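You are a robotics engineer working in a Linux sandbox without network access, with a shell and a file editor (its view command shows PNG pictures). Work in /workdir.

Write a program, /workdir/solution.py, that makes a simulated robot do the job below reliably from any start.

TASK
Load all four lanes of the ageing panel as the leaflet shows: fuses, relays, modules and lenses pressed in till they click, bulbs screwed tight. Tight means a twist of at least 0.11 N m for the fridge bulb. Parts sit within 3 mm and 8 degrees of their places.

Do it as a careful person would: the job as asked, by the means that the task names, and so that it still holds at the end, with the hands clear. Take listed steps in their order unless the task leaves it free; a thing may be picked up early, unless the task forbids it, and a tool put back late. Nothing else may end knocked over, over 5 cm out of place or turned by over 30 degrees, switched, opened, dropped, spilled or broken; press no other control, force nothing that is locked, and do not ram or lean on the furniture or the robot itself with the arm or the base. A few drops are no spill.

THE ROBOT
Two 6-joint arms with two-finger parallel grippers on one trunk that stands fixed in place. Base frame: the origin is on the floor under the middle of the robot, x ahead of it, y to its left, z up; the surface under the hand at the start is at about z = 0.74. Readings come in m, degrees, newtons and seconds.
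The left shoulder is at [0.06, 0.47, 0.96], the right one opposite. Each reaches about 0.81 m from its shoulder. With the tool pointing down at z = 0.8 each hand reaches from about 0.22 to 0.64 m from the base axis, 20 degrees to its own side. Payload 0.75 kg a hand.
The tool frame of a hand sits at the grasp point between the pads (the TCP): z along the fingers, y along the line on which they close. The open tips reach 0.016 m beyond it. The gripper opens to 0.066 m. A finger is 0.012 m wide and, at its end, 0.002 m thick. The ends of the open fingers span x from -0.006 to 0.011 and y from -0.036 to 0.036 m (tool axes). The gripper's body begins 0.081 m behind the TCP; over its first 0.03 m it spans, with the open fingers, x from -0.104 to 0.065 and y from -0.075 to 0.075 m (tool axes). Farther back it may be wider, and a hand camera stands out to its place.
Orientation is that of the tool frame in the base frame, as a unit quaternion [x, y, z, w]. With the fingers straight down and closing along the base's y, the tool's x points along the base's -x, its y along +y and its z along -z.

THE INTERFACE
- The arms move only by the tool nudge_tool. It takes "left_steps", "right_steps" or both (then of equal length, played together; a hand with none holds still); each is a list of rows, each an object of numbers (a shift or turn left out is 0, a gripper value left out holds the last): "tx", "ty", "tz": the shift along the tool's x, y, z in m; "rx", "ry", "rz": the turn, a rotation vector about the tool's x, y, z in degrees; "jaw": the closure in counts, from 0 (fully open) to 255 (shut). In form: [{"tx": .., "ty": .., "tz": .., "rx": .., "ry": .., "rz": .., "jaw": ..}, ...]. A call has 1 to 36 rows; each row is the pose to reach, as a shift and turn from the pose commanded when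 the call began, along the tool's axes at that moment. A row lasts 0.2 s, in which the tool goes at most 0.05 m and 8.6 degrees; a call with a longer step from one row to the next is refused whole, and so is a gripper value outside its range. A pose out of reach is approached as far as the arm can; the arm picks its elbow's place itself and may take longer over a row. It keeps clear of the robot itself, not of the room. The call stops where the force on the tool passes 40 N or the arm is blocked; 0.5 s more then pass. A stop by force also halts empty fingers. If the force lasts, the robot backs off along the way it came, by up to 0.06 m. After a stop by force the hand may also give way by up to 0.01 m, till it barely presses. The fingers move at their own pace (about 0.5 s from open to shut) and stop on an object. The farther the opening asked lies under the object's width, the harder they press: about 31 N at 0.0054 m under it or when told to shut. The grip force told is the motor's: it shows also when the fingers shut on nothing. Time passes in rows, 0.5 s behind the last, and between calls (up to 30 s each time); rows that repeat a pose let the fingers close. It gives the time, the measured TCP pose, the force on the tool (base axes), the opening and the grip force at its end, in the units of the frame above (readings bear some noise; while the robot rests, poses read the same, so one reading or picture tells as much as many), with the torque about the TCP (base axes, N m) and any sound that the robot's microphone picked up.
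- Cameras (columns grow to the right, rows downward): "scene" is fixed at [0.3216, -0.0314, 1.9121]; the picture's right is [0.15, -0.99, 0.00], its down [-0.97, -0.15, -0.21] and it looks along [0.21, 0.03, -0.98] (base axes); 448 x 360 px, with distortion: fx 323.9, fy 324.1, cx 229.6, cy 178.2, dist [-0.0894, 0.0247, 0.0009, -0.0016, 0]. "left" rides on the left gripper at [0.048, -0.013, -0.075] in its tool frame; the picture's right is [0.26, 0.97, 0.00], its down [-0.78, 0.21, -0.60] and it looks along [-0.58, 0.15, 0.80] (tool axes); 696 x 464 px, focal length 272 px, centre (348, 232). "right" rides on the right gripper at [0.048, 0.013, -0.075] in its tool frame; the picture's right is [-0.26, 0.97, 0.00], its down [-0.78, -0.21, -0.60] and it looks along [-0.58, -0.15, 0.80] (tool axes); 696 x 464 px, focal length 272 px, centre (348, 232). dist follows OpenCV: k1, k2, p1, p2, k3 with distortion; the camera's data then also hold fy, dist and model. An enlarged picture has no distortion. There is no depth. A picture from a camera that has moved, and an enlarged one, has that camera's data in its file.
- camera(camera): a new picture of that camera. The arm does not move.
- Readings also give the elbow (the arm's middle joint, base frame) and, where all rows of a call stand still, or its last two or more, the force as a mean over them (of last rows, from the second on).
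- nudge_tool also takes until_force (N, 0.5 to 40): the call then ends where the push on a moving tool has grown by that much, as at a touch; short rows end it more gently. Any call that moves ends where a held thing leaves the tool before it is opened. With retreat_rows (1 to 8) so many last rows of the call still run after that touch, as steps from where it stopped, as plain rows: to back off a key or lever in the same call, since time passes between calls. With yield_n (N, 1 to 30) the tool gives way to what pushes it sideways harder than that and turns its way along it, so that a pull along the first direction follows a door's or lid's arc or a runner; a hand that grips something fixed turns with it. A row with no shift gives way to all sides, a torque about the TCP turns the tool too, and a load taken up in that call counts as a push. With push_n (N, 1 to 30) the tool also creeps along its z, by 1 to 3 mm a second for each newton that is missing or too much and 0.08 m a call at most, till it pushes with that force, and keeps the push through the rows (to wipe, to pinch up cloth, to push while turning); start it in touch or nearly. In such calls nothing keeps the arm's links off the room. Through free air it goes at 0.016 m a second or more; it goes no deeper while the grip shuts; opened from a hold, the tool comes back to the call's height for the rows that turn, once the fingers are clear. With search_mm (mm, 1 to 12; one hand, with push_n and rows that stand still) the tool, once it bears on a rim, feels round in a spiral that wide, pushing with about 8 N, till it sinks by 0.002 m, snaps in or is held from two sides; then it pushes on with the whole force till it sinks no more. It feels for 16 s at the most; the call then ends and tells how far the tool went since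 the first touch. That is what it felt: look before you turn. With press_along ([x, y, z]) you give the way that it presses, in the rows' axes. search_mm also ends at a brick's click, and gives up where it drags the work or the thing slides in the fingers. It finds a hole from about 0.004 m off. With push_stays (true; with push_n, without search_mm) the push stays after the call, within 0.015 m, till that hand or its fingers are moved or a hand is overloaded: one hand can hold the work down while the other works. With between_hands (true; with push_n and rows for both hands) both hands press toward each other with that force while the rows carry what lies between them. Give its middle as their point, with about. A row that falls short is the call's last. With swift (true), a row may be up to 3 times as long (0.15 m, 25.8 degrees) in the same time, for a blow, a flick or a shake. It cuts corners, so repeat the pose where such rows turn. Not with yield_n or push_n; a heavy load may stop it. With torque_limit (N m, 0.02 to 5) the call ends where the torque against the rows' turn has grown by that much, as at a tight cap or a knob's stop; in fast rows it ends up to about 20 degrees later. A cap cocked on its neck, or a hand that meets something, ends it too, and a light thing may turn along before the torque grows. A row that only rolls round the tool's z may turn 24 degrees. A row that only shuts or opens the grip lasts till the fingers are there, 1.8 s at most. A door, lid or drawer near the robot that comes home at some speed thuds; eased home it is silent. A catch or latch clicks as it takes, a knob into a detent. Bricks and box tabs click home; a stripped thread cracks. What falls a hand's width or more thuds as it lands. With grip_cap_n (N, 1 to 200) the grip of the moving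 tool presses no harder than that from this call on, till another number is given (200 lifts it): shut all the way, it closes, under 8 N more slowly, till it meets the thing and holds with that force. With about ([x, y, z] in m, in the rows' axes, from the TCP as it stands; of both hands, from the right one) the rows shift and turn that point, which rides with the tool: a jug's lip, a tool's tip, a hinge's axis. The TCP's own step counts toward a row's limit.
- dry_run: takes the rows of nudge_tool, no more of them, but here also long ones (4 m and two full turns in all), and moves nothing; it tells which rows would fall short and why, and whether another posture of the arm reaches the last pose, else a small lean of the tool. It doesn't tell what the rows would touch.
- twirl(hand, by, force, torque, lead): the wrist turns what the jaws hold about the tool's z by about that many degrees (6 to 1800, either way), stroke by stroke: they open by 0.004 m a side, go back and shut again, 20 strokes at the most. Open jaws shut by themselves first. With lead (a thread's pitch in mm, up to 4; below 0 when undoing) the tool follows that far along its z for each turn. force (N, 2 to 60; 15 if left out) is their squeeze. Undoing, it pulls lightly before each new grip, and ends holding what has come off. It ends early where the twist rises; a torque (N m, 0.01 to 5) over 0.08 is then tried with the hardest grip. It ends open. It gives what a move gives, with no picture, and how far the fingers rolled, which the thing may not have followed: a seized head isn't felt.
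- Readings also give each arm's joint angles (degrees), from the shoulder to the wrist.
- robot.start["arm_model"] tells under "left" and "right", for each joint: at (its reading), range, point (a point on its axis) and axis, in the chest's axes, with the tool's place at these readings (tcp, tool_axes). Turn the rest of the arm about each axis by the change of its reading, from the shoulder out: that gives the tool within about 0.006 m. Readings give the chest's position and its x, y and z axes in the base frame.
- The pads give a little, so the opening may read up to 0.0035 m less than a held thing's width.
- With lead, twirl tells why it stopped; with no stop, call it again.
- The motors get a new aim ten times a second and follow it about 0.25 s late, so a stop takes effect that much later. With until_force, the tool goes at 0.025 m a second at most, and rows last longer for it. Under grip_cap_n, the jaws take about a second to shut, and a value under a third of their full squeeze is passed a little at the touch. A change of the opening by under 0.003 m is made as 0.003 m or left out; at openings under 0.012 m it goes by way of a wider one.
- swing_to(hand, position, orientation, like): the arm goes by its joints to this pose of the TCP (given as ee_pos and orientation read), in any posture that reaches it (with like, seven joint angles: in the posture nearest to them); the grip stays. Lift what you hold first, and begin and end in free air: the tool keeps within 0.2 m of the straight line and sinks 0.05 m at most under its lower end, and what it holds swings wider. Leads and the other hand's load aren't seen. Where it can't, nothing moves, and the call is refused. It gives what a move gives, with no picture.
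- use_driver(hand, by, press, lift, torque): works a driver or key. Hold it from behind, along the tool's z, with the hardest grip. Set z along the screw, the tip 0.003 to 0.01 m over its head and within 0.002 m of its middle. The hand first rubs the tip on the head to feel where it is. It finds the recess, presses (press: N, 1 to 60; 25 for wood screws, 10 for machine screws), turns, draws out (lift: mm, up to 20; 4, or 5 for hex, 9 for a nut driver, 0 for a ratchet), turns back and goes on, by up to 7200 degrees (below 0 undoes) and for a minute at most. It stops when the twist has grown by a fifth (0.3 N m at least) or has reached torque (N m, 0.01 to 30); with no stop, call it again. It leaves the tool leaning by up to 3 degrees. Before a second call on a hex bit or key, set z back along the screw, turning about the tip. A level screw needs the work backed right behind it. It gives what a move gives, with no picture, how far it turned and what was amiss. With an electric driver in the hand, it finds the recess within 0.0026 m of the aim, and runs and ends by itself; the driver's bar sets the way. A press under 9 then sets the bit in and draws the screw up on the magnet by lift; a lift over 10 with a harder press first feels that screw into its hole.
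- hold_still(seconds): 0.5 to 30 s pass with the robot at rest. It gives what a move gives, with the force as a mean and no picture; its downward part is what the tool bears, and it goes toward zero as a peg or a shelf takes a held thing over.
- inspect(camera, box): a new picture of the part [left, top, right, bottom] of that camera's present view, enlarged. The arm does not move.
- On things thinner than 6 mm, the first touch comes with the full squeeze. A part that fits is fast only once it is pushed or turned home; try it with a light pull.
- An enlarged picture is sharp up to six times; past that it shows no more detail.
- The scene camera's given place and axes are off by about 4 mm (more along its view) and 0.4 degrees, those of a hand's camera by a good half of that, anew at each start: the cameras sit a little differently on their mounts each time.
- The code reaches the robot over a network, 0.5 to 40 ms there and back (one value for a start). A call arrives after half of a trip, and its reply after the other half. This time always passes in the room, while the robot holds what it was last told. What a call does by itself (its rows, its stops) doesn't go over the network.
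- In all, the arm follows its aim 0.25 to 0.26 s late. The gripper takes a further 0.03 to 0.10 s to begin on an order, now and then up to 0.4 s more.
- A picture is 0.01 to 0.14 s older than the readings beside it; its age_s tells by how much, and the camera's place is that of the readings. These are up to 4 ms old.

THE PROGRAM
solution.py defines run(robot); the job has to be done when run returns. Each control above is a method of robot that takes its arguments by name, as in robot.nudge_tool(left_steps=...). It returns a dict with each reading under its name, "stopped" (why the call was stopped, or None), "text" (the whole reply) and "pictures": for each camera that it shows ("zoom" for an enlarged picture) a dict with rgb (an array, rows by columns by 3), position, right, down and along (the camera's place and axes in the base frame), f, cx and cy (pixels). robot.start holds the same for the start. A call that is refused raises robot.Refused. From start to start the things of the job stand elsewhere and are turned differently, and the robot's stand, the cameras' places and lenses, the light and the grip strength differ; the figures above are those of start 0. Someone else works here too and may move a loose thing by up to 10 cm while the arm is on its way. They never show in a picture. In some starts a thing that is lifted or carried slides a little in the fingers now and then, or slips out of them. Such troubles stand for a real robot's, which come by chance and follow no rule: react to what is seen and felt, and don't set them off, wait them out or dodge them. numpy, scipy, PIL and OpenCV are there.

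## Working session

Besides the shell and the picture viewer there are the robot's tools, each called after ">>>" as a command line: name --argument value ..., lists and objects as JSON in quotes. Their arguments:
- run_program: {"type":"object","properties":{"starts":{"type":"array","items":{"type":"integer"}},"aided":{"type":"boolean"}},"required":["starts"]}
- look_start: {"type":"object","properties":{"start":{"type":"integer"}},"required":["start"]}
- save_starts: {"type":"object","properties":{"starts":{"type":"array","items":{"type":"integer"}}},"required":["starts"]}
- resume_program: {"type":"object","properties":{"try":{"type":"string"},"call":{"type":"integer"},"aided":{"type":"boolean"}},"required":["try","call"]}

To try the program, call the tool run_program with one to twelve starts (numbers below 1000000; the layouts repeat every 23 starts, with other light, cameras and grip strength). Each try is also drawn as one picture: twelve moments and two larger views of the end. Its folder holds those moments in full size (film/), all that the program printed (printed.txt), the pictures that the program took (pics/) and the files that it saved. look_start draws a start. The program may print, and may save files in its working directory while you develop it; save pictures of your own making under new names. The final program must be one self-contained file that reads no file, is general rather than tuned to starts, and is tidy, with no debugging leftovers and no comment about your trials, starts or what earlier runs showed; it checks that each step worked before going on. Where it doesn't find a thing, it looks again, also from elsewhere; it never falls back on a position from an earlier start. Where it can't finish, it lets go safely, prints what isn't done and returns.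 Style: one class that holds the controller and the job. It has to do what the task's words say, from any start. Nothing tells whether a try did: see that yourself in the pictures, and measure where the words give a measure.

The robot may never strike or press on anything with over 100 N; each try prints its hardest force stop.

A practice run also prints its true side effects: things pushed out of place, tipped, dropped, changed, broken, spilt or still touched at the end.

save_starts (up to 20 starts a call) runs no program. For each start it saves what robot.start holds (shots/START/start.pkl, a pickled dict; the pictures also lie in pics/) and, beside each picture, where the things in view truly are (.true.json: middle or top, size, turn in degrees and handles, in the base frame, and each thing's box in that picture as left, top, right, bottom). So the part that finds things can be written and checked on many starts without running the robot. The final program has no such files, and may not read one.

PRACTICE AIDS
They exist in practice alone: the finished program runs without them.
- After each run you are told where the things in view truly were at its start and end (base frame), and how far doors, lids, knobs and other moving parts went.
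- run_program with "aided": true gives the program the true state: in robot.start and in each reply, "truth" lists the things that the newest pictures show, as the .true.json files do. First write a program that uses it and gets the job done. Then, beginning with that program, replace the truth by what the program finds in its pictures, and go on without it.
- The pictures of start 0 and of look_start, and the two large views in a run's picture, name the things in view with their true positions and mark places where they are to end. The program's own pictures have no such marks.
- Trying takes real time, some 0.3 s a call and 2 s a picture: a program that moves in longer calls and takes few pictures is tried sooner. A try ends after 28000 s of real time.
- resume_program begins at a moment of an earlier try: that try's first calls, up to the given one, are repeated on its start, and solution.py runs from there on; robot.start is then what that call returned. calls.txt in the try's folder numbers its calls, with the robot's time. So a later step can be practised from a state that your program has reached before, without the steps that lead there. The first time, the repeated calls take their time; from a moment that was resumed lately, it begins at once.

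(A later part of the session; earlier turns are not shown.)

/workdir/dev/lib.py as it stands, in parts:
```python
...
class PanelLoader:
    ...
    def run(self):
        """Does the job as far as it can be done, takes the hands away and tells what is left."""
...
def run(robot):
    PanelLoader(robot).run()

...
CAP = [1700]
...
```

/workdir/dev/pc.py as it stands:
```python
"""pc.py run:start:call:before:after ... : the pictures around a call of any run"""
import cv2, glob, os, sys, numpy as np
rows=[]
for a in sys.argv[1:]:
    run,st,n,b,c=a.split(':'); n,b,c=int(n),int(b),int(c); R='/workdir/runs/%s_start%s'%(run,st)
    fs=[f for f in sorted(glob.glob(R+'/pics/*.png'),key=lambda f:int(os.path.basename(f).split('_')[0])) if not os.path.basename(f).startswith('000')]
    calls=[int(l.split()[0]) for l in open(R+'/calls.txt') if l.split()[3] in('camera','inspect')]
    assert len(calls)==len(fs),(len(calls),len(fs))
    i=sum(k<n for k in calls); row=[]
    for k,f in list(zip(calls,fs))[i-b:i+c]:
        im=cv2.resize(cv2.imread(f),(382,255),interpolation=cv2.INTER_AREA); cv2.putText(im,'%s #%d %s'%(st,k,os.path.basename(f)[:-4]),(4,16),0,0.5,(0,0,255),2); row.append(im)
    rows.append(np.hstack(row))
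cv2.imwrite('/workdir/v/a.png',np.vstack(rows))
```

```bash
cd /workdir && cat src/d_core.py
```

```text
# The unknowns of the calibration: the panel's pose, the scene camera's error and each arm's errors.
PANEL, SCENE = slice(0, 6), slice(6, 12)
ARM = {hand: Record(joints=slice(k, k + 6), shift=slice(k + 6, k + 9), mount=slice(k + 9, k + 15))
       for hand, k in (("left", 12), ("right", 27))}
ARM_SPREAD = np.r_[np.array([1.2, 0.6, 0.6, 3, 1.2, 3]) * DEG, [MM] * 3, mm_deg(2, 0.2)]
SPREAD = np.r_[mm_deg((15, 15, 0.3), (0.02, 0.02, 2.0)), mm_deg((4, 4, 8), 0.4), ARM_SPREAD, ARM_SPREAD]
PARK = {"left": tool((0.3, 0.42, 0.93), -10), "right": tool((0.3, -0.42, 0.93), 10)}
ASIDE = {"left": tool((0.27, 0.5, 1.0)), "right": tool((0.08, -0.69, 1.0), -85)}
OVERLOOK = {"left": tool((0.3, 0.12, 1.05), -35, 5), "right": tool((0.3, -0.12, 1.05), 15, 5)}
LOOKOUTS = {"left": [tool((0.42, 0.25, 0.92), -20, 0), tool((0.56, 0.25, 0.93), -20, 25),
                     tool((0.42, 0.1, 0.92), -50, 5), tool((0.3, 0.2, 0.95), -20, -15)],
            "right": [tool((0.35, -0.42, 0.95), 0, -12), tool((0.55, -0.42, 0.93), 0, 10),
                      tool((0.42, -0.15, 0.92), 30, 0), tool((0.3, -0.12, 0.95), 20, -15)]}
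TILES = grid((0.32, 0.52, 0.72), np.arange(-0.6, 0.5, 0.2))
STATIONS = [(0.35, 0.0), (0.35, -0.06), (0.35, 0.06), (0.31, -0.03), (0.35, -0.12), (0.31, 0.1), (0.35, 0.14),
            (0.35, -0.2), (0.35, 0.22)]
DITHER = np.array([(0, 0), (-0.7, 0), (0.7, 0), (0, 0.7), (0, -0.7), (-1.3, 0), (1.3, 0), (0, 1.3), (0, -1.3)]) * MM
FUSE_BIAS, RELAY_BIAS = np.array([-0.5, 0, 0, 0.7]) * MM, 1.2 * MM
FRAME_BIAS, BULB_BIAS = np.array([-0.5, -0.35]) * MM, np.array([-0.9, 0.1]) * MM
RAISED = np.array([0, -2.5, 1, 0, 0, 0]) * DEG
GAP = 0.011
REGRASP = 6.0
BULB_GRIP, BULB_OPENING, BULB_PITCH, BULB_TWIST = 20, 0.04, 0.0028, 0.13


class PanelLoader:
    """Drives both arms and does the job."""

    def __init__(self, robot):
        self.robot = robot
        self.reading = robot.start
        self.aim = {hand: self.read_pose(hand) for hand in SIDE}
        self.errors = np.zeros(len(SPREAD))
        self.covariance = np.diag(SPREAD ** 2)
        self.sightings = []
        self.panel_shape, self.panel_guess = panel_model(), None
        self.drift = {hand: np.zeros(6) for hand in SIDE}
        self.parked, self.astray = set(), set()
        self.parts, self.racks, self.mirages = [], [], []
        self.surveys = 0
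        self.carry = self.held = None
        self.clicks = 0

    def call(self, control, **arguments):
        """Works one of the robot's controls and listens for a click."""
        reply = getattr(self.robot, control)(**arguments)
        self.clicks += "snap" in reply["text"] or "click" in reply["text"]
        return reply

    # ------------------------------------------------------------ where things truly are

    def read_pose(self, hand):
        return pose(Rotation.from_quat(self.reading[hand + "_orientation"]).as_matrix(), self.reading[hand + "_ee_pos"])

    def read_joints(self, hand):
        q = ik(hand, self.read_pose(hand))
        return np.delete(self.reading[hand + "_joint angles"], 2) * DEG if q is None else q

    def opening(self, hand):
        return self.reading[hand + "_grip_width"]

    def hand_pose(self, hand, q=None):
        """The tool's true pose at these joint readings, or at the present ones."""
        q = self.read_joints(hand) if q is None else q
        return shifted(fk(hand, q + self.errors[ARM[hand].joints]), self.errors[ARM[hand].shift])

    def joints_for(self, hand, T):
        """The joint readings at which the tool truly has this pose."""
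        q = ik(hand, shifted(T, -self.errors[ARM[hand].shift]))
        return None if q is None else q - self.errors[ARM[hand].joints]

    def mount(self, hand):
        return MOUNT[hand] @ exp6(self.errors[ARM[hand].mount])

    def panel_pose(self):
        return self.panel_guess @ exp6(self.errors[PANEL])

    def camera_pose(self, view):
        """The true pose of a view's camera, and how it depends on the calibration."""
        J = np.zeros((6, len(SPREAD)))
        if view.camera == "scene":
            J[:, SCENE] = np.eye(6)
            return view.given @ exp6(self.errors[SCENE]), J
        arm = ARM[view.camera]
        T = self.hand_pose(view.camera, view.q) @ self.mount(view.camera)
        into_camera = np.kron(np.eye(2), T[:3, :3].T)
        J[:, arm.joints] = into_camera @ jacobian(view.camera, view.q + self.errors[arm.joints], T[:3, 3])
        J[:, arm.shift] = into_camera[:, :3]
        J[:, arm.mount] = np.eye(6)
        return T, J

    def expected(self, view, thing):
        """Where the panel or the fingers should lie in a view's frame, and how that depends on the calibration."""
        if thing == "fingers":
            J = np.zeros((6, len(SPREAD)))
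            J[:, ARM[view.camera].mount] = -np.eye(6)
            return inv(self.mount(view.camera)), J
        camera, J = self.camera_pose(view)
        T, J = inv(camera) @ self.panel_pose(), -J
        J[:, PANEL] = adjoint(T)
        return T, J

    def doubt(self, J):
        """The spread of a pose in a camera's frame that depends on the calibration in this way."""
        return np.linalg.cholesky(J @ self.covariance @ J.T + np.diag(mm_deg(0.3, 0.12) ** 2))

    def recalibrate(self):
        """Refits the calibration to all sightings of the panel and the fingers."""
        for _ in range(2):
            H, g = np.diag(SPREAD ** -2.0), -self.errors / SPREAD ** 2
            for s in self.sightings:
                T, J = self.expected(s.view, s.thing)
                miss = log6(s.T @ inv(T))
                weight = s.info / (1 + miss @ s.info @ miss / 25)
                H += J.T @ weight @ J
                g += J.T @ weight @ miss
            self.covariance = np.linalg.inv(H)
            self.errors = self.errors + self.covariance @ g

    def sight(self, view, thing, others=()):
        """Finds the panel or the fingers in a view and lets that improve the calibration."""
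        guess, J = self.expected(view, thing)
        shape = view.fingers[0][0] if thing == "fingers" else self.panel_shape
        found = fit(view, shape, guess, self.doubt(J), others)
        if found.share < 0.4 or found.count < 60:
            return None
        info = np.linalg.solve(np.eye(6) + found.info * mm_deg(0.15, 0.06) ** 2, found.info)
        place = Record(camera=view.camera, given=view.given, q=view.q)
        self.sightings.append(Record(view=place, thing=thing, T=found.T, info=info))
        del self.sightings[22:-60]
        self.recalibrate()
        view.T = self.camera_pose(view)[0]
        return found

    def look(self, camera, window=None):
        """A new picture, or an enlarged part of one, with the camera's true pose."""
        if window is None:
            picture = self.call("camera", camera=camera)["pictures"][camera]
        else:
            picture = self.call("inspect", camera=camera, box=window)["pictures"]["zoom"]
        rgb = np.asarray(picture["rgb"], np.float32)
        axes = Rotation.from_matrix(np.transpose([picture[k] for k in ("right", "down", "along")])).as_matrix()
        view = Record(camera=camera, rgb=rgb, size=np.array(rgb.shape[1::-1]), f=picture["f"],
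                      centre=np.array([picture["cx"], picture["cy"]]) - 0.5, given=pose(axes, picture["position"]),
                      q=None, fingers=[])
        if camera in SIDE:
            view.q = self.read_joints(camera)
            view.fingers = [(finger_model(self.opening(camera)), inv(self.mount(camera)))]
        view.T = self.camera_pose(view)[0]
        view.tones = balance(view)
        return view

    def look_down_at(self, point, half):
        """An enlarged picture from the scene camera that shows so much to each side of a point."""
        picture = self.robot.start["pictures"]["scene"]
        p = np.array([picture[k] for k in ("right", "down", "along")]) @ (np.asarray(point) - picture["position"])
        size = np.array(picture["rgb"].shape[1::-1])
        reach = np.minimum(half / p[2] * picture["f"] * size / size.min(), size / 2)
        middle = np.clip(p[:2] / p[2] * picture["f"] + [picture["cx"], picture["cy"]], reach, size - reach)
        return self.look("scene", [int(v) for v in np.r_[middle - reach, middle + reach]])

    # ------------------------------------------------------------ moving

    def swing(self, hand, T):
        """Goes by the joints to a pose in free air."""
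        q = self.joints_for(hand, T)
        if q is None:
            raise ValueError("the pose is out of reach")
        self.swing_joints(hand, q)

    def swing_joints(self, hand, q, splits=2):
        """Goes to these joint readings, in shorter legs if that is refused; this makes the commanded pose known."""
        aims = q - sag(hand, q)
        aim = fk(hand, aims)
        try:
            self.reading = self.call("swing_to", hand=hand, position=aim[:3, 3].tolist(),
                                     orientation=Rotation.from_matrix(aim[:3, :3]).as_quat().tolist(),
                                     like=(np.insert(aims, 2, 0) / DEG).tolist())
        except self.robot.Refused:
            if not splits:
                raise
            for leg in ((self.read_joints(hand) + q) / 2 + RAISED, q):
                self.swing_joints(hand, leg, splits - 1)
        self.aim[hand] = aim
        self.astray.discard(hand)

    def send(self, hand, aims, opening=None, **options):
        """Plays commanded poses in one call; after a stop or a row that falls short, the aims are uncertain."""
        rows = []
        for aim in aims:
            step = log6(inv(self.aim[hand]) @ aim) / [1, 1, 1, DEG, DEG, DEG]
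            rows.append(dict(zip(("tx", "ty", "tz", "rx", "ry", "rz"), step.tolist())))
            if opening is not None:
                rows[-1]["jaw"] = float(np.clip(255 * (1 - opening / JAW_SPAN), 0, 255))
        self.reading = self.call("nudge_tool", **{hand + "_steps": rows}, **options)
        self.aim[hand] = aims[-1]
        if self.reading["stopped"]:
            self.aim, self.astray = {arm: self.resting_aim(arm) for arm in SIDE}, set(SIDE)
        elif "out of reach" in self.reading["text"]:
            self.astray.add(hand)
        return self.reading

    def resting_aim(self, hand):
        q = self.read_joints(hand)
        return fk(hand, q - sag(hand, q))

    def drive(self, hand, aims, opening=None, **options):
        """Plays joint aims, given as the readings in the middle of the joints' friction."""
        poses = [self.aim[hand]]
        for q in aims:
            poses += between(poses[-1], fk(hand, q - sag(hand, q) - self.drift[hand]), 0.048, 8.4 * DEG)
        for k in range(1, len(poses), 36):
            if self.send(hand, poses[k:k + 36], opening, **options)["stopped"]:
                break
        return self.reading

    def lead(self, hand):
        """How far each joint's aim lies ahead of it."""
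        q, aim = self.read_joints(hand), ik(hand, self.aim[hand])
        return np.zeros(6) if aim is None else aim + sag(hand, q) + self.drift[hand] - q

    def follow(self, hand, poses, opening=None, **options):
        """Runs through those of the true poses that are in reach, each joint's aim led ahead by its friction."""
        self.drift[hand] *= 0.5
        last, heading, aims = self.read_joints(hand), np.clip(self.lead(hand) / FRICTION, -1, 1), []
        for q in (self.joints_for(hand, T) for T in poses):
            if q is not None:
                heading = np.clip(heading + (q - last) / (0.15 * DEG), -1, 1)
                aims.append(q + FRICTION * heading)
                last = q
        return self.drive(hand, aims, opening, **options)

    def move(self, hand, *stops, step=0.02, opening=None, **options):
        """Takes the tool in straight lines through true poses."""
        poses = [self.hand_pose(hand)]
        for stop in stops:
            poses += between(poses[-1], stop, step, 6 * DEG)
        return self.follow(hand, poses[1:] + poses[-1:], opening, **options)

    def leads_for(self, hand, change):
        """Leads that take up the friction of the joints that are to turn; the others rest within theirs."""
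        resting = np.clip(self.lead(hand), -0.7 * FRICTION, 0.7 * FRICTION) * [0, 1, 0, 0, 0, 0]
        return np.where(np.abs(change) > 0.03 * DEG, np.sign(change) * FRICTION, resting)

    def turn_joints(self, hand, change):
        """Turns joints by a little, and learns from the outcome how far their aims have drifted."""
        start = self.read_joints(hand)
        self.drive(hand, [start + change + self.leads_for(hand, change)] * 2)
        turned, lead = self.read_joints(hand) - start, self.lead(hand)
        due = np.where(np.abs(turned) > 0.35 * FRICTION, np.sign(turned) * FRICTION, np.clip(lead, -FRICTION, FRICTION))
        self.drift[hand] += np.clip(due - lead, -0.4 * DEG, 0.4 * DEG)

    def joint_change(self, hand, point, miss, limits):
        """A change of the joints that makes up for a miss of a point on the tool, by as few heavy ones as will do."""
        J = self.point_jacobian(hand, point) / limits[:, None]
        for joints in ([0, 3, 4, 5], [0, 1, 3, 4, 5], range(6)):
            change, part = np.zeros(6), J[:, joints]
            change[joints] = np.linalg.solve(part.T @ part + np.eye(len(joints)) / (1.5 * DEG) ** 2,
                                             part.T @ (miss / limits))
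            if np.abs(J @ change - miss / limits).max() < 0.7:
                break
        return change

    def align(self, hand, T, point, within, height, tries=8):
        """Brings a point that rides with the tool to its place; returns what is left of the miss."""
        limits = np.r_[within, within, height, 1.3 * DEG, 1.3 * DEG, within / 0.04]
        for attempt in range(tries + 1):
            miss = self.miss_of(hand, T, point)
            self.note("al", miss)
            if attempt == tries or self.bearing(hand) or (np.abs(miss) < limits * (1 + 0.1 * attempt)).all():
                return miss
            self.turn_joints(hand, 0.8 * self.joint_change(hand, point, miss, limits))

    def bearing(self, hand):
        """Whether the tool bears on something with more force than the joints' friction can feign."""
        return self.reading[hand + "_force"][2] > 22

    def miss_of(self, hand, T, point):
        now = self.hand_pose(hand)
        return np.r_[apply(T, point) - apply(now, point), rotvec(T[:3, :3] @ now[:3, :3].T)]

    def point_jacobian(self, hand, point):
        q = self.read_joints(hand)
        return jacobian(hand, q, apply(fk(hand, q), point))

    def poise(self, hand, T, point, within, tries=6):
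        """Turns the lighter joints till sinking the shoulder alone would bring a point on the tool to its place."""
        limits = np.r_[within, within, 0.3 * MM, 1.3 * DEG, 1.3 * DEG, within / 0.04]
        for attempt in range(tries + 1):
            miss, sinking = self.miss_of(hand, T, point), self.point_jacobian(hand, point)[:, 1]
            height, left = -miss[2], miss - sinking * miss[2] / sinking[2]
            self.note("al", left + np.eye(6)[2] * height)
            if attempt == tries or height > 0.6 * MM and (np.abs(left) < limits * (1 + 0.15 * attempt)).all():
                return height
            change = 0.8 * self.joint_change(hand, point, left, limits)
            below = height - change[1] * sinking[2]
            change[1] = (4 * MM - below) / sinking[2] if below < 1.5 * MM else 0
            self.turn_joints(hand, change)

    def lower(self, hand, point, depth, force):
        """Sinks a point on the tool by the shoulder alone, and leaves it bearing down lightly."""
        q, lever = self.read_joints(hand), -self.point_jacobian(hand, point)[2, 1]
        first = np.clip(self.lead(hand)[1], 0, FRICTION[1])
        last = FRICTION[1] + depth / lever + lever * force / STIFFNESS[1]
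        self.drift[hand] *= 0.3
        return self.drive(hand, [q + np.eye(6)[1] * (first + t * (last - first)) for t in (0.25, 0.5, 0.75, 1, 1)])

    def lift(self, hand, point, height):
        """Raises a point on the tool by the shoulder alone."""
        q, lever = self.read_joints(hand), -self.point_jacobian(hand, point)[2, 1]
        self.drift[hand] *= 0.3
        return self.drive(hand, [q - np.eye(6)[1] * (FRICTION[1] + t * height / lever) for t in (0, 0.5, 1, 1)])

    def relax(self, hand):
        """Aims at the pose that the tool has, so that it presses on nothing."""
        self.drift[hand] *= 0.5
        self.drive(hand, [self.read_joints(hand)] * 2)

    def set_jaws(self, hand, opening, **options):
        return self.send(hand, [self.aim[hand]], opening, **options)

    def rise(self, hand, height):
        """Raises the tool straight up, or by the shoulder at the end of the arm's reach; returns how far it rose."""
        start = self.hand_pose(hand)
        if self.joints_for(hand, shifted(start, height * UP)) is None:
            self.lift(hand, TIP, height)
        else:
            self.move(hand, shifted(start, height * UP), step=0.008)
        return (self.hand_pose(hand) - start)[2, 3]

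    def travel(self, hand, T, opening=None):
        """Goes by the joints to a pose, hopping over the things on the way."""
        self.parked.discard(hand)
        if hand in self.astray or np.abs(self.lead(hand)).max() > 2.5 * DEG:
            q = self.joints_for(hand, shifted(self.hand_pose(hand), 0.012 * UP))
            self.swing_joints(hand, self.read_joints(hand) + RAISED if q is None else q)
        start, end = self.read_joints(hand), self.joints_for(hand, T)
        if end is None:
            raise ValueError("the pose is out of reach")
        points = hand_points(self.opening(hand), opening or self.opening(hand))
        if self.held:
            points = np.vstack([points, apply(self.held.T, np.vstack(self.held.kind.shape.ends))])
        heights = cv2.dilate(relief(self.things()), np.ones((15, 15)))
        reach = np.array([0.6, 0.6, 0.45, 0.12, 0.2, 0.12])
        n = int(np.linalg.norm((end - start) * reach) / (0.025 if self.held else 0.035)) + 2
        poses = [self.hand_pose(hand, q) for q in np.linspace(start, end, n)]
        need = np.array([max(0.0, 0.015 - clearance(heights, points, at)) for at in poses])
        apart = np.abs(np.arange(n) - np.arange(n)[:, None])
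        lifts = (need - 0.012 * np.maximum(apart - 1, 0)).max(1)
        way = [shifted(at, lift * UP) for at, lift in zip(poses, lifts)]
        way = between(poses[0], way[0], 0.012, 1) + way + way[-1:] + between(way[-1], T, 0.01, 1)
        return self.follow(hand, way, opening)

    def park(self, hand):
        if hand not in self.parked:
            self.travel(hand, PARK[hand])
            self.parked.add(hand)

    def park_other(self, hand):
        self.park("left" if hand == "right" else "right")

    def find_panel(self):
        """Looks for the panel from above, and else with one hand's camera after the other."""
        for camera in ("scene", *SIDE):
            if camera == "scene":
                view = self.look_down_at(np.r_[(TABLE_LOW + TABLE_HIGH) / 2, TABLE_Z], 0.6)
            else:
                self.swing(camera, OVERLOOK[camera])
                view = self.look(camera)
                self.swing(camera, ASIDE[camera])
            guesses, shares = board_poses(view), []
            if guesses and camera == "scene":
                view = self.look_down_at(guesses[0][:3, 3], 0.19)
            for self.panel_guess in guesses:
                T, J = self.expected(view, "panel")
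                shares.append(fit(view, self.panel_shape, T, self.doubt(J), view.fingers).share)
            self.note("panel", camera, shares, guesses and log6(guesses[0]))
            if guesses:
                self.panel_guess = guesses[np.argmax(shares)]
                if self.sight(view, "panel", view.fingers):
                    return
        raise LookupError("the panel isn't to be seen")

    def calibrate(self, hand):
        """Looks at the panel from several sides."""
        stands = {"right": [(-110, -90, 150, 0, 15), (-60, -150, 110, 70, 25), (-30, 20, 90, 10, 45),
                            (-110, 70, 75, 0, 25), (-20, 0, 80, 90, 35), (-60, -130, 80, -25, 20)],
                  "left": [(-100, 150, 150, -20, 25), (-20, 180, 110, -90, 30), (-30, 130, 100, -10, 48),
                           (20, 150, 90, -50, 45)]}[hand]
        for x, y, z, yaw, lean in stands:
            self.swing(hand, self.panel_pose() @ tool(np.array([x, y, z]) * MM, yaw, lean))
            view = self.look(hand)
            self.sight(view, "panel", view.fingers)
            self.sight(view, "fingers", [(self.panel_shape, inv(view.T) @ self.panel_pose())])
```

```bash
cd /workdir && python3 dev/pc.py 056:2305:351:0:4 056:2305:367:0:4 056:2305:387:0:4 && ls runs/056_start2305/pics | sed -n 150,200p | tr '\n' ' '
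```

```text
1176_left.png 1182_left.json 1182_left.png 1189_left.json 1189_left.png 118_left.json 118_left.png 1195_left.json 1195_left.png 1200_left.json 1200_left.png 1207_left.json 1207_left.png 1212_left.json 1212_left.png 1220_left.json 1220_left.png 1226_left.json 1226_left.png 1234_left.json 1234_left.png 123_left.json 123_left.png 1240_left.json 1240_left.png 1245_left.json 1245_left.png 1252_left.json 1252_left.png 1259_left.json 1259_left.png 1267_left.json 1267_left.png 126_left.json 126_left.png 1274_left.json 1274_left.png 1280_left.json 1280_left.png 1286_left.json 1286_left.png 1293_left.json 1293_left.png 129_left.json 129_left.png 1300_left.json 1300_left.png 1306_left.json 1306_left.png 1312_left.json 1312_left.png 
```

View /workdir/v/a.png

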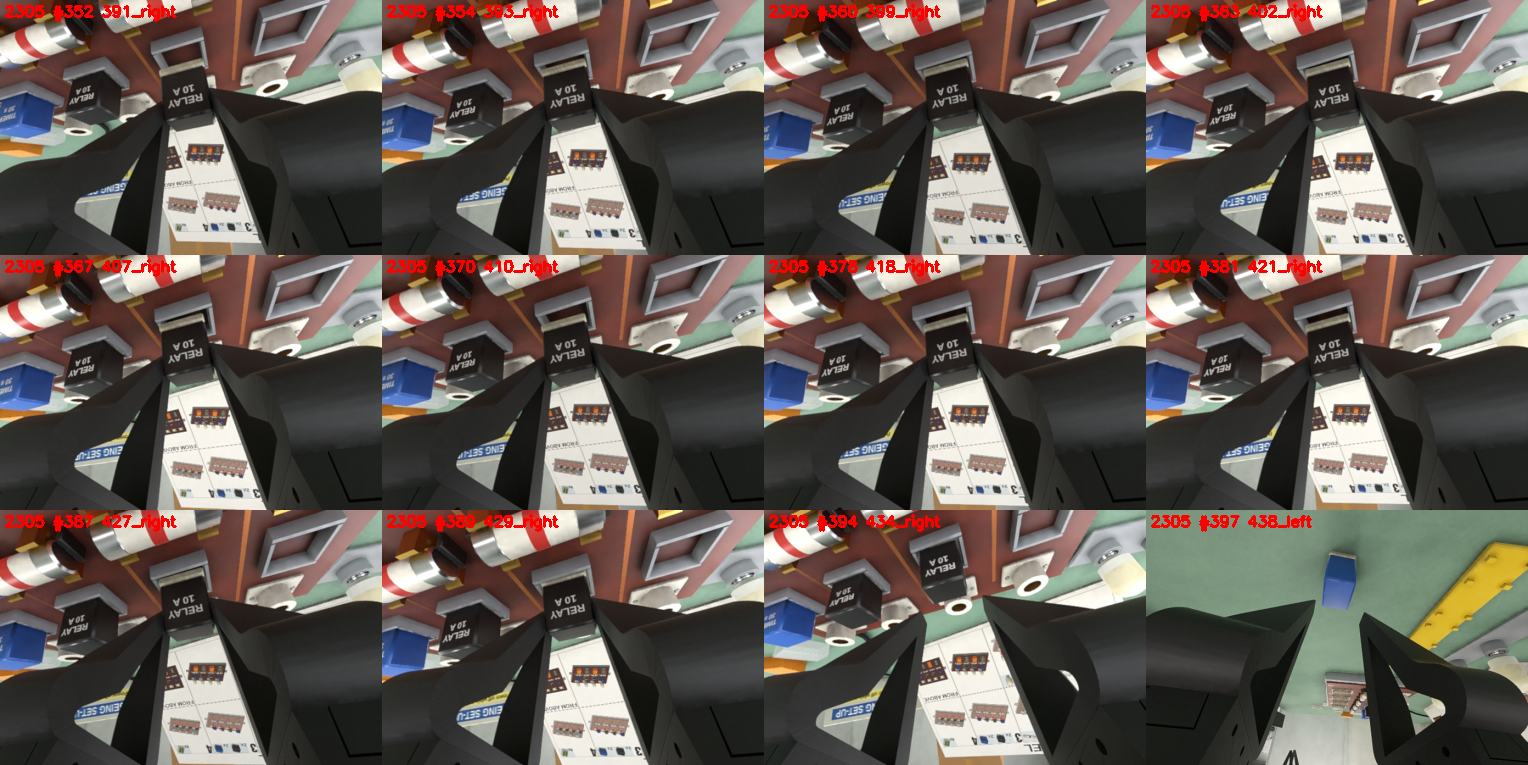

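```bash
cd /workdir && python3 dev/pc.py 056:2305:277:0:4 056:2305:293:0:4 056:2305:304:0:4 056:2305:317:0:4; cat dev/inj.py | head -60; cat dev/seg.sh
```

```text
CAP[0]=2400
def go(d):
    rng=np.random.default_rng(int(abs(d.robot.start['left_ee_pos'][0])*1e4))
    due={g:int(rng.integers(0,5 if g in('fuse','relay','bulb') else 4)) for g in ('fuse','relay','module','lens','bulb')}
    follow,travel=d.follow,d.travel; state={'drop':False}
    def tr(hand,T,opening=None):
        if d.held:
            g=d.held.kind.name.split()[-1]; due[g]-=1; state['drop']=due[g]==-1
        return travel(hand,T,opening)
    def fo(hand,poses,opening=None,**o):
        if not state['drop']: return follow(hand,poses,opening,**o)
        state['drop']=False
        k=int(len(poses)*rng.uniform(0.15,0.95))+1; follow(hand,poses[:k]); w=d.opening(hand)
        d.set_jaws(hand,w+0.008); d.robot.hold_still(seconds=0.5); r=d.set_jaws(hand,0); d.astray=set(SIDE)
        log('   NOTE DROP',d.held.kind.name,d.hand_pose(hand)[:3,3]); return r
    d.follow,d.travel=fo,tr
    d.fatal=lambda t:len(t)>18
    d.run()
#!/bin/sh
# seg.sh run start from to [width]
awk -v a=$3 -v b=$4 '/^   #[0-9]+ /{n=substr($1,2)+0} n>=a && n<=b' /workdir/runs/$1_start$2/dev.txt | grep -v "sight\| al " | sed 's/ M [-0-9.]* [-0-9.]* [-0-9.]* / /' | cut -c1-${5:-170}
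```

View /workdir/v/a.png

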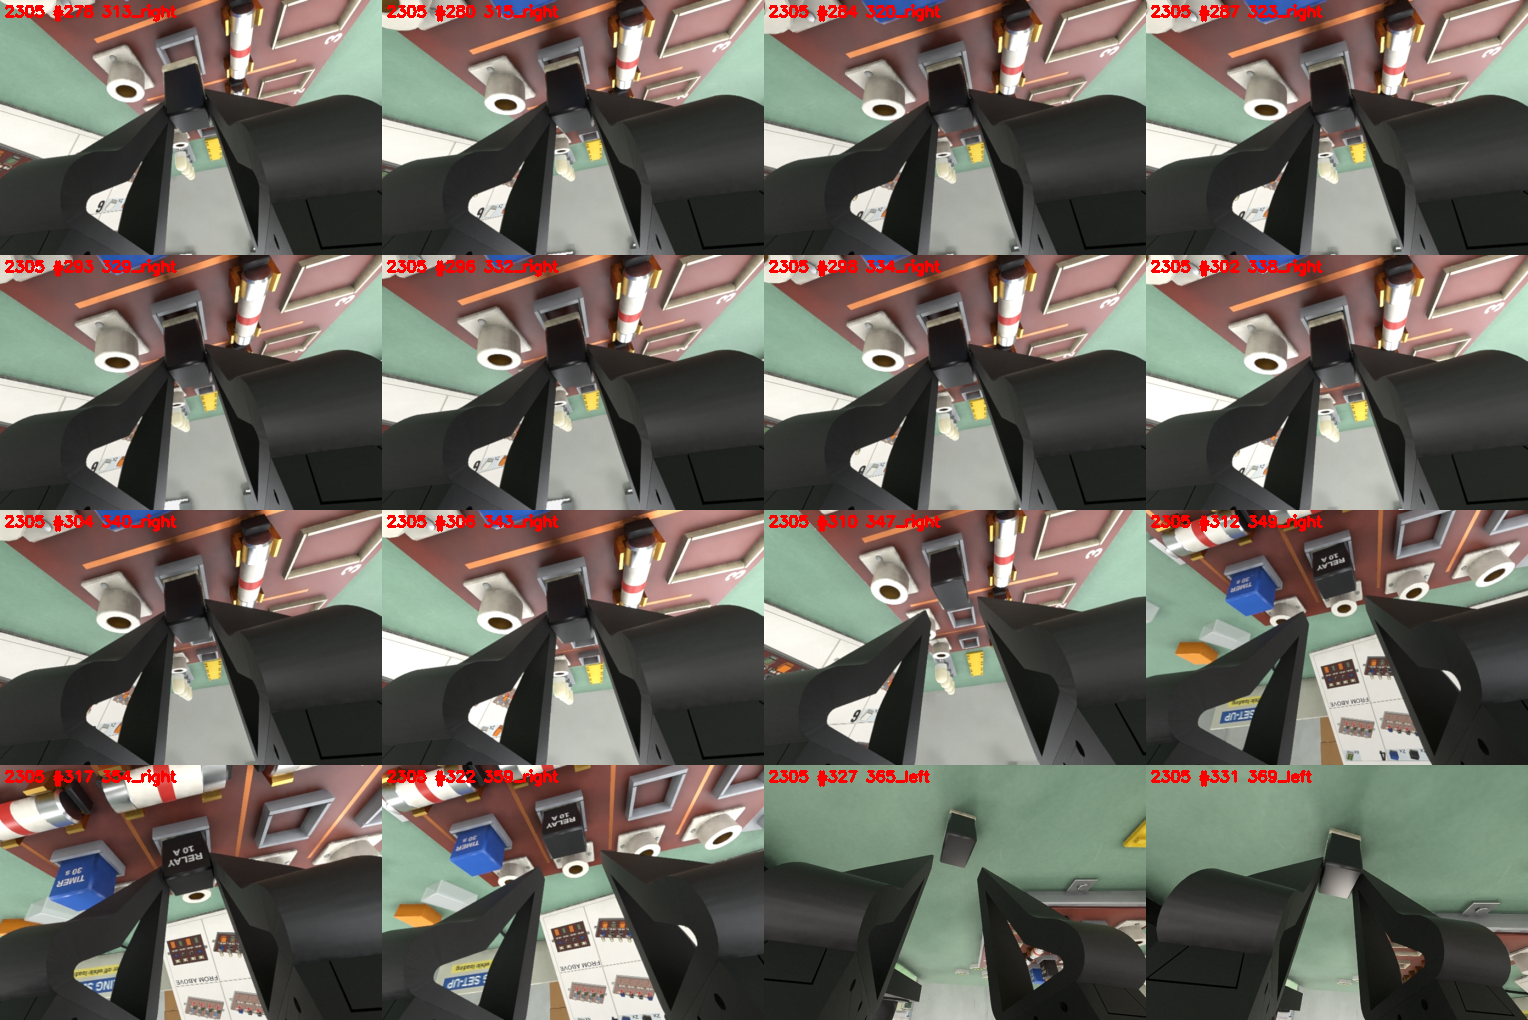

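```bash
cd /workdir && cat > dev/cap340.py <<'E'
CAP[0]=340
def go(d):
    d.run()
E
./mk.sh dev/cap340.py && grep -n "^RELAY\|RELAYS =\|def relay\|perch\|funnel" src/c_parts.py | head -20; sed -n '/^def kind\|^class Kind\|^FUSE\b/,+30p' src/c_parts.py | head -90
```

```text
19:def relay_model(top, side):
74:def part_kind(name, shape, half, rests, marks, grip, yaws, turns, seat, rim, perch, funnel, past=0.0, near=None):
77:    of its middle on the panel. rim, perch: how far over that it lies when it misses and before it clicks.
78:    funnel: from how far off a push guides it in. near: its look from close by, if that is another."""
85:                  seat=np.array([seat[0], 0, seat[1]]) * MM, rim=rim * MM, perch=perch * MM, funnel=funnel * MM)
88:def relay_kind(name, top, side):
114:RELAYS, LENSES = [BLUE_RELAY, BLACK_RELAY], [CLEAR_LENS, ORANGE_LENS]
FUSE = part_kind("fuse", fuse_model(), (6.8, 25.5, 6.8), [rest(np.eye(3), 13.3, FUSE_RACK), rest(np.eye(3), 6.9)],
                 ((215, 90, 82), (165, 65, 42), 6), 2, (90,), 2, (FUSE_X, 10.7), 5.8, 5.8, 0.6, 0.004,
                 fuse_model(True))
BLUE_RELAY = relay_kind("blue relay", (82, 126, 217), (49, 83, 138))
BLACK_RELAY = relay_kind("black relay", (69, 70, 70), (44, 51, 47))
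MODULE = part_kind("module", module_model(), (22, 13, 6.5), box_rests(22, 13, 6.5),
                   ((62, 126, 80), (150, 180, 85), (225, 220, 95), 14), 2.5, (0, 90, 180, 270), 1,
                   (MODULE_X, 6.5), 5.2, 2.5, 0.9)
CLEAR_LENS = lens_kind("clear lens", (200, 203, 202), (160, 172, 164))
ORANGE_LENS = lens_kind("orange lens", (243, 165, 63), (176, 109, 39))
BULB_WAIST, BULB_PAST = 0.011, 0.007
BULB = part_kind("bulb", bulb_model((245, 242, 226), (219, 213, 185), (210, 211, 204)), (12.7, 12.7, 31),
                 [rest(np.eye(3), 36, BULB_RACK), rest(ry(np.pi / 2), 12.7)], ((245, 242, 226), (219, 213, 185), 20),
                 BULB_WAIST / MM, (0,), 24, (LAMP_X, 34.7), 17.4, 8.3, 0, BULB_PAST,
                 bulb_model((130, 126, 100), (130, 126, 100), (170, 170, 170), True))
RELAYS, LENSES = [BLUE_RELAY, BLACK_RELAY], [CLEAR_LENS, ORANGE_LENS]
KINDS = (FUSE, *RELAYS, MODULE, *LENSES, BULB)
LEAFLET = ([FUSE] * 4, RELAYS + RELAYS[::-1], [MODULE] * 4, LENSES * 2, [BULB] * 4)


# ---------------------------------------------------------------- finding parts

TABLE_LOW, TABLE_HIGH = np.array([0.22, -0.72]), np.array([0.82, 0.5])


def on_level(view, uv, z):
    """Where the rays of these pixels meet a level plane."""
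    rays = rays_of(view, uv) @ view.T[:3, :3].T
    return view.T[:3, 3] + rays * (z - view.T[2, 3]) / np.minimum(rays[:, 2:], -1e-3)
```

>>> run_program --starts '[2305]' --aided true

```text
start 2305: the program ran to its end; ended at 533 s after 341 calls; force stops 0; side effects: none; picture: runs/057_start2305/film.png
truly, at the start (base frame, m): banded fuse middle [0.571, 0.308, 0.753], turned -3.0 degrees; banded fuse middle [0.568, 0.25, 0.753], turned -3.0 degrees; banded fuse middle [0.565, 0.195, 0.753], turned -3.0 degrees; banded fuse middle [0.562, 0.135, 0.753], turned -3.0 degrees; blue relay middle [0.447, 0.3, 0.758], turned -97.0 degrees; black relay middle [0.396, 0.142, 0.758], turned -109.0 degrees; black relay middle [0.441, 0.099, 0.758], turned -98.0 degrees; blue relay middle [0.369, 0.202, 0.758], turned -95.0 degrees; chip module middle [0.429, -0.309, 0.746], turned -55.0 degrees; chip module middle [0.375, -0.391, 0.746], turned -115.0 degrees; chip module middle [0.475, -0.455, 0.746], turned -54.0 degrees; chip module middle [0.47, -0.389, 0.746], turned -55.0 degrees; clear lens middle [0.658, -0.335, 0.751], turned -76.0 degrees; orange lens middle [0.692, -0.431, 0.751], turned -113.0 degrees; clear lens middle [0.557, -0.381, 0.751], turned -92.0 degrees; orange lens middle [0.527, -0.521, 0.751], turned -107.0 degrees
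truly, at the end (base frame, m): banded fuse middle [0.521, 0.006, 0.775], turned -90.0 degrees; banded fuse middle [0.521, -0.066, 0.775], turned -90.0 degrees; banded fuse middle [0.521, -0.136, 0.775], turned -90.0 degrees; banded fuse middle [0.521, -0.206, 0.775], turned -90.0 degrees; blue relay middle [0.447, 0.3, 0.758], turned -97.0 degrees; black relay middle [0.351, 0.06, 0.758], turned -151.0 degrees; black relay middle [0.563, -0.135, 0.782], turned 91.0 degrees; blue relay middle [0.563, -0.205, 0.782], turned -88.0 degrees; chip module middle [0.429, -0.309, 0.746], turned -55.0 degrees; chip module middle [0.375, -0.391, 0.746], turned -115.0 degrees; chip module middle [0.475, -0.455, 0.746], turned -54.0 degrees; chip module middle [0.47, -0.389, 0.746], turned -55.0 degrees; clear lens middle [0.658, -0.335, 0.751], turned -76.0 degrees; orange lens middle [0.692, -0.431, 0.751], turned -113.0 degrees; clear lens middle [0.557, -0.381, 0.751], turned -92.0 degrees; orange lens middle [0.527, -0.521, 0.751], turned -107.0 degrees
ABORT cap
```

```bash
cd /workdir && cat > solution.py <<'E'
import numpy as np
from scipy.spatial.transform import Rotation
def show(tag, r):
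    print(tag, r['right_ee_pos'], r['right_force'], r['right_grip_width'], [l for l in r['text'].split('\n') if 'heard' in l or 'snap' in l or 'sound' in l])
def truth(robot):
    r = robot.camera(camera='right')
    print('   ', [(t['name'], t['centre'], t['yaw'], t['tilt']) for t in r.get('truth') or [] if 'relay' in t['name'] and t['centre'][2] > 0.77])
def run(robot):
    r = robot.start; show('start', r); truth(robot)
    R = Rotation.from_quat(r['right_orientation']).as_matrix()
    for k in range(9):
        d = R.T @ [0, 0, -0.003]
        r = robot.nudge_tool(right_steps=[dict(tx=d[0], ty=d[1], tz=d[2])] * 2); show(k, r); truth(robot)
        if r['right_force'][2] > 30: break
E
sed -n 300,324p runs/056_start2305/calls.txt | tr '\n' ';'; grep -n "relay_kind" -A6 src/c_parts.py | head -12
```

```text
300 477.9 s nudge_tool;301 479.4 s nudge_tool;302 479.4 s camera;303 481.6 s nudge_tool;304 481.6 s camera;305 483.8 s nudge_tool;306 483.8 s camera;307 485.4 s nudge_tool;308 486.3 s nudge_tool;309 487.8 s nudge_tool;310 487.9 s camera;311 493.9 s nudge_tool;312 493.9 s camera;313 495.2 s nudge_tool;314 497.6 s nudge_tool;315 498.5 s nudge_tool;316 499.4 s nudge_tool;317 499.5 s camera;318 500.8 s nudge_tool;319 501.7 s nudge_tool;320 502.6 s nudge_tool;321 504.2 s nudge_tool;322 504.2 s camera;323 505.4 s nudge_tool;324 507.3 s nudge_tool;88:def relay_kind(name, top, side):
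89-    return part_kind(name, relay_model(top, side), (11, 14, 18), box_rests(11, 14, 18), (top, side, 18),
90-                     3, (0, 90, 180, 270), 1, (RELAY_X, 18), 8.9, 3, 0.7)
91-
92-
93-def lens_kind(name, top, side):
94-    return part_kind(name, lens_model(top, side, False), (27.2, 18.2, 11.3), box_rests(27.2, 18.2, 11.3),
--
102:BLUE_RELAY = relay_kind("blue relay", (82, 126, 217), (49, 83, 138))
103:BLACK_RELAY = relay_kind("black relay", (69, 70, 70), (44, 51, 47))
104-MODULE = part_kind("module", module_model(), (22, 13, 6.5), box_rests(22, 13, 6.5),
105-                   ((62, 126, 80), (150, 180, 85), (225, 220, 95), 14), 2.5, (0, 90, 180, 270), 1,
```

>>> resume_program --try "056_start2305" --call 317 --aided true

```text
start 2305: the program ran to its end; ended at 508 s after 19 calls; force stops 0; side effects: age relay2 is still touched; picture: runs/058_start2305/film.png
truly, at the start (base frame, m): banded fuse middle [0.571, 0.308, 0.753], turned -3.0 degrees; banded fuse middle [0.568, 0.25, 0.753], turned -3.0 degrees; banded fuse middle [0.565, 0.195, 0.753], turned -3.0 degrees; banded fuse middle [0.562, 0.135, 0.753], turned -3.0 degrees; blue relay middle [0.447, 0.3, 0.758], turned -97.0 degrees; black relay middle [0.396, 0.142, 0.758], turned -109.0 degrees; black relay middle [0.441, 0.099, 0.758], turned -98.0 degrees; blue relay middle [0.369, 0.202, 0.758], turned -95.0 degrees; chip module middle [0.429, -0.309, 0.746], turned -55.0 degrees; chip module middle [0.375, -0.391, 0.746], turned -115.0 degrees; chip module middle [0.475, -0.455, 0.746], turned -54.0 degrees; chip module middle [0.47, -0.389, 0.746], turned -55.0 degrees; clear lens middle [0.658, -0.335, 0.751], turned -76.0 degrees; orange lens middle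 [0.692, -0.431, 0.751], turned -113.0 degrees; clear lens middle [0.557, -0.381, 0.751], turned -92.0 degrees; orange lens middle [0.527, -0.521, 0.751], turned -107.0 degrees
truly, at the end (base frame, m): banded fuse middle [0.521, 0.005, 0.775], turned -90.0 degrees; banded fuse middle [0.521, -0.066, 0.775], turned -90.0 degrees; banded fuse middle [0.521, -0.135, 0.775], turned -90.0 degrees; banded fuse middle [0.521, -0.206, 0.775], turned -90.0 degrees; blue relay middle [0.447, 0.3, 0.758], turned -97.0 degrees; black relay middle [0.396, 0.142, 0.758], turned -109.0 degrees; black relay middle [0.564, -0.134, 0.783], turned 91.0 degrees; blue relay middle [0.563, -0.205, 0.782], turned -88.0 degrees; chip module middle [0.429, -0.309, 0.746], turned -55.0 degrees; chip module middle [0.375, -0.391, 0.746], turned -115.0 degrees; chip module middle [0.475, -0.455, 0.746], turned -54.0 degrees; chip module middle [0.47, -0.389, 0.746], turned -55.0 degrees; clear lens middle [0.658, -0.335, 0.751], turned -76.0 degrees; orange lens middle [0.692, -0.431, 0.751], turned -113.0 degrees; clear lens middle [0.557, -0.381, 0.751], turned -92.0 degrees; orange lens middle [0.527, -0.521, 0.751], turned -107.0 degrees
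start [0.5619, -0.1428, 0.8021] [-7.4, -4.4, 1.3] 0.0273 []
    [('black relay', [0.563, -0.134, 0.784], 91.0, 2), ('blue relay', [0.563, -0.205, 0.782], -88.0, 1)]
0 [0.562, -0.1428, 0.8021] [-8.0, -5.4, 5.2] 0.0273 []
    [('black relay', [0.563, -0.134, 0.784], 91.0, 2), ('blue relay', [0.563, -0.205, 0.782], -88.0, 1)]
1 [0.5621, -0.1427, 0.8019] [-9.9, -6.8, 10.9] 0.0273 []
    [('black relay', [0.563, -0.134, 0.784], 91.0, 2), ('blue relay', [0.563, -0.205, 0.782], -88.0, 1)]
2 [0.5625, -0.1426, 0.8013] [-20.1, -13.0, 16.9] 0.0273 []
    [('black relay', [0.563, -0.134, 0.784], 92.0, 2), ('blue relay', [0.563, -0.205, 0.782], -88.0, 1)]
3 [0.5629, -0.1426, 0.8011] [-20.9, -13.8, 19.9] 0.0273 []
    [('black relay', [0.563, -0.134, 0.784], 91.0, 2), ('blue relay', [0.563, -0.205, 0.782], -88.0, 1)]
4 [0.5636, -0.1424, 0.8008] [-19.1, -12.2, 23.0] 0.0273 []
    [('black relay', [0.563, -0.134, 0.784], 91.0, 3), ('blue relay', [0.563, -0.205, 0.782], -88.0, 1)]
5 [0.5644, -0.1422, 0.8002] [-17.9, -11.1, 23.7] 0.0273 []
    [('black relay', [0.564, -0.134, 0.784], 91.0, 5), ('blue relay', [0.563, -0.205, 0.782], -88.0, 1)]
6 [0.5649, -0.1422, 0.7999] [-25.0, -15.6, 27.8] 0.0273 []
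    [('black relay', [0.564, -0.134, 0.783], 91.0, 5), ('blue relay', [0.563, -0.205, 0.782], -88.0, 1)]
7 [0.5663, -0.1424, 0.7985] [-19.9, -11.9, 26.7] 0.0273 []
    [('black relay', [0.564, -0.134, 0.783], 91.0, 5), ('blue relay', [0.563, -0.205, 0.782], -88.0, 1)]
8 [0.5666, -0.1425, 0.7981] [-18.9, -12.4, 28.1] 0.0273 []
    [('black relay', [0.564, -0.134, 0.783], 91.0, 5), ('blue relay', [0.563, -0.205, 0.782], -88.0, 1)]
```

```bash
cd /workdir && cat > solution.py <<'E'
import numpy as np
from scipy.spatial.transform import Rotation
def show(tag, r):
    print(tag, r['right_ee_pos'], r['right_force'], r['right_grip_width'], [l for l in r['text'].split('\n') if 'heard' in l or 'snap' in l or 'sound' in l], r['stopped'])
def truth(robot):
    r = robot.camera(camera='right')
    print('   ', [(t['name'], t['centre'], t['yaw'], t['tilt']) for t in r.get('truth') or [] if 'black relay' in t['name'] and t['centre'][2] > 0.77])
def run(robot):
    r = robot.start; show('start', r); print(r['text']); truth(robot)
    R = Rotation.from_quat(r['right_orientation']).as_matrix()
    for k in range(6):
        d = R.T @ [0, 0, 0.003]
        r = robot.nudge_tool(right_steps=[dict(tx=d[0], ty=d[1], tz=d[2])] * 2); show(k, r); truth(robot)
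        if r['stopped']: break
E
cat dev/rise.py | head -30; python3 - <<'E'
import glob,re
# pull tests in dev logs: a 'home' note directly following a pick without 'off'
n=0
for f in sorted(glob.glob('/workdir/runs/0[3-5]*/dev.txt')):
    L=open(f).read().split('\n'); last=None
    for i,l in enumerate(L):
        if l.startswith('PLAN'): last=(i,l); off=False
        if l.strip().startswith('off'): off=True
        if l.strip().startswith('home') and last and not off:
            print(f.split('/')[3], last[1][:60], '|', l[:110]); last=None
E
```

```text
import sys,glob,re
for p in sys.argv[1:]:
  for R in sorted(glob.glob('/workdir/runs/%s*'%p)):
    L=open(R+'/dev.txt').read().split('\n'); out=[]
    for i,l in enumerate(L):
        if re.search(r"nu r 1 \{'grip_cap_n': 20\}",l) and L[i+1].split()[:2]==['held','bulb']:
            a=l.split(); b=L[i+2].split(); pa=a.index('p'); pb=b.index('p')
            out.append('%s dz%.0f F%s%s'%(b[0],float(b[pb+3])-float(a[pa+3]),b[pb+7],' STOP' if 'stopped' in L[i+2] else ''))
    print(R[-12:],' | '.join(out))
```

>>> resume_program --try "056_start2305" --call 318 --aided true

```text
start 2305: the program ran to its end; ended at 507 s after 13 calls; force stops 0; side effects: age relay2 is still touched; picture: runs/059_start2305/film.png
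truly, at the start (base frame, m): banded fuse middle [0.571, 0.308, 0.753], turned -3.0 degrees; banded fuse middle [0.568, 0.25, 0.753], turned -3.0 degrees; banded fuse middle [0.565, 0.195, 0.753], turned -3.0 degrees; banded fuse middle [0.562, 0.135, 0.753], turned -3.0 degrees; blue relay middle [0.447, 0.3, 0.758], turned -97.0 degrees; black relay middle [0.396, 0.142, 0.758], turned -109.0 degrees; black relay middle [0.441, 0.099, 0.758], turned -98.0 degrees; blue relay middle [0.369, 0.202, 0.758], turned -95.0 degrees; chip module middle [0.429, -0.309, 0.746], turned -55.0 degrees; chip module middle [0.375, -0.391, 0.746], turned -115.0 degrees; chip module middle [0.475, -0.455, 0.746], turned -54.0 degrees; chip module middle [0.47, -0.389, 0.746], turned -55.0 degrees; clear lens middle [0.658, -0.335, 0.751], turned -76.0 degrees; orange lens middle [0.692, -0.431, 0.751], turned -113.0 degrees; clear lens middle [0.557, -0.381, 0.751], turned -92.0 degrees; orange lens middle [0.527, -0.521, 0.751], turned -107.0 degrees
truly, at the end (base frame, m): banded fuse middle [0.521, 0.005, 0.775], turned -90.0 degrees; banded fuse middle [0.521, -0.066, 0.775], turned -90.0 degrees; banded fuse middle [0.521, -0.135, 0.775], turned -90.0 degrees; banded fuse middle [0.521, -0.206, 0.775], turned -90.0 degrees; blue relay middle [0.447, 0.3, 0.758], turned -97.0 degrees; black relay middle [0.396, 0.142, 0.758], turned -109.0 degrees; black relay middle [0.561, -0.136, 0.786], turned 90.0 degrees; blue relay middle [0.563, -0.205, 0.782], turned -88.0 degrees; chip module middle [0.429, -0.309, 0.746], turned -55.0 degrees; chip module middle [0.375, -0.391, 0.746], turned -115.0 degrees; chip module middle [0.475, -0.455, 0.746], turned -54.0 degrees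; chip module middle [0.47, -0.389, 0.746], turned -55.0 degrees; clear lens middle [0.658, -0.335, 0.751], turned -76.0 degrees; orange lens middle [0.692, -0.431, 0.751], turned -113.0 degrees; clear lens middle [0.557, -0.381, 0.751], turned -92.0 degrees; orange lens middle [0.527, -0.521, 0.751], turned -107.0 degrees
start [0.5606, -0.1436, 0.803] [18.1, 12.0, -17.7] 0.027 [] None
time: 500.8
left_ee_pos: [0.2973, 0.4189, 0.9318]
left_orientation: [0.084, 0.996, -0.018, 0.001]
left_force: [0.9, -0.5, -1.0]
left_moment: [0.03, 0.02, -0.04]
left_grip_width: 0.0327
left_grip_force: 0.0
left_joint angles: [10.6, -16.3, 0.0, 132.7, 2.2, 63.4, -0.1]
left_elbow: [0.0329, 0.4751, 1.2648]
right_ee_pos: [0.5606, -0.1436, 0.803]
right_orientation: [0.043, 0.981, 0.035, 0.187]
right_force: [18.1, 12.0, -17.7]
right_moment: [-0.06, -0.19, -0.17]
right_grip_width: 0.027
right_grip_force: 32.5
right_joint angles: [36.5, 47.4, 0.0, 68.6, -14.5, 45.5, 50.0]
right_elbow: [0.2701, -0.3151, 1.119]
right joints allow a turn about the tool's z of: [120.0, -220.0]
chest position: [0.0004, -0.0, 0.96]
chest axes: [[1.0, 0.0, -0.0005], [0.0, 1.0, -0.0001], [0.0005, 0.0001, 1.0]]
    [('black relay', [0.562, -0.135, 0.785], 91.0, 3)]
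0 [0.5604, -0.1437, 0.8032] [13.8, 9.4, -20.8] 0.027 [] None
    [('black relay', [0.562, -0.135, 0.785], 91.0, 3)]
1 [0.56, -0.1441, 0.8034] [11.8, 7.1, -22.2] 0.027 [] None
    [('black relay', [0.562, -0.135, 0.785], 91.0, 4)]
2 [0.5592, -0.1442, 0.8037] [11.7, 8.6, -24.5] 0.027 [] None
    [('black relay', [0.562, -0.136, 0.785], 91.0, 5)]
3 [0.5587, -0.1442, 0.8039] [14.1, 9.9, -26.4] 0.027 [] None
    [('black relay', [0.561, -0.136, 0.785], 91.0, 6)]
4 [0.5583, -0.1442, 0.8042] [20.1, 14.1, -29.0] 0.027 [] None
    [('black relay', [0.561, -0.136, 0.785], 91.0, 7)]
5 [0.5574, -0.1442, 0.805] [17.2, 13.2, -26.6] 0.027 [] None
    [('black relay', [0.561, -0.136, 0.786], 90.0, 9)]
```

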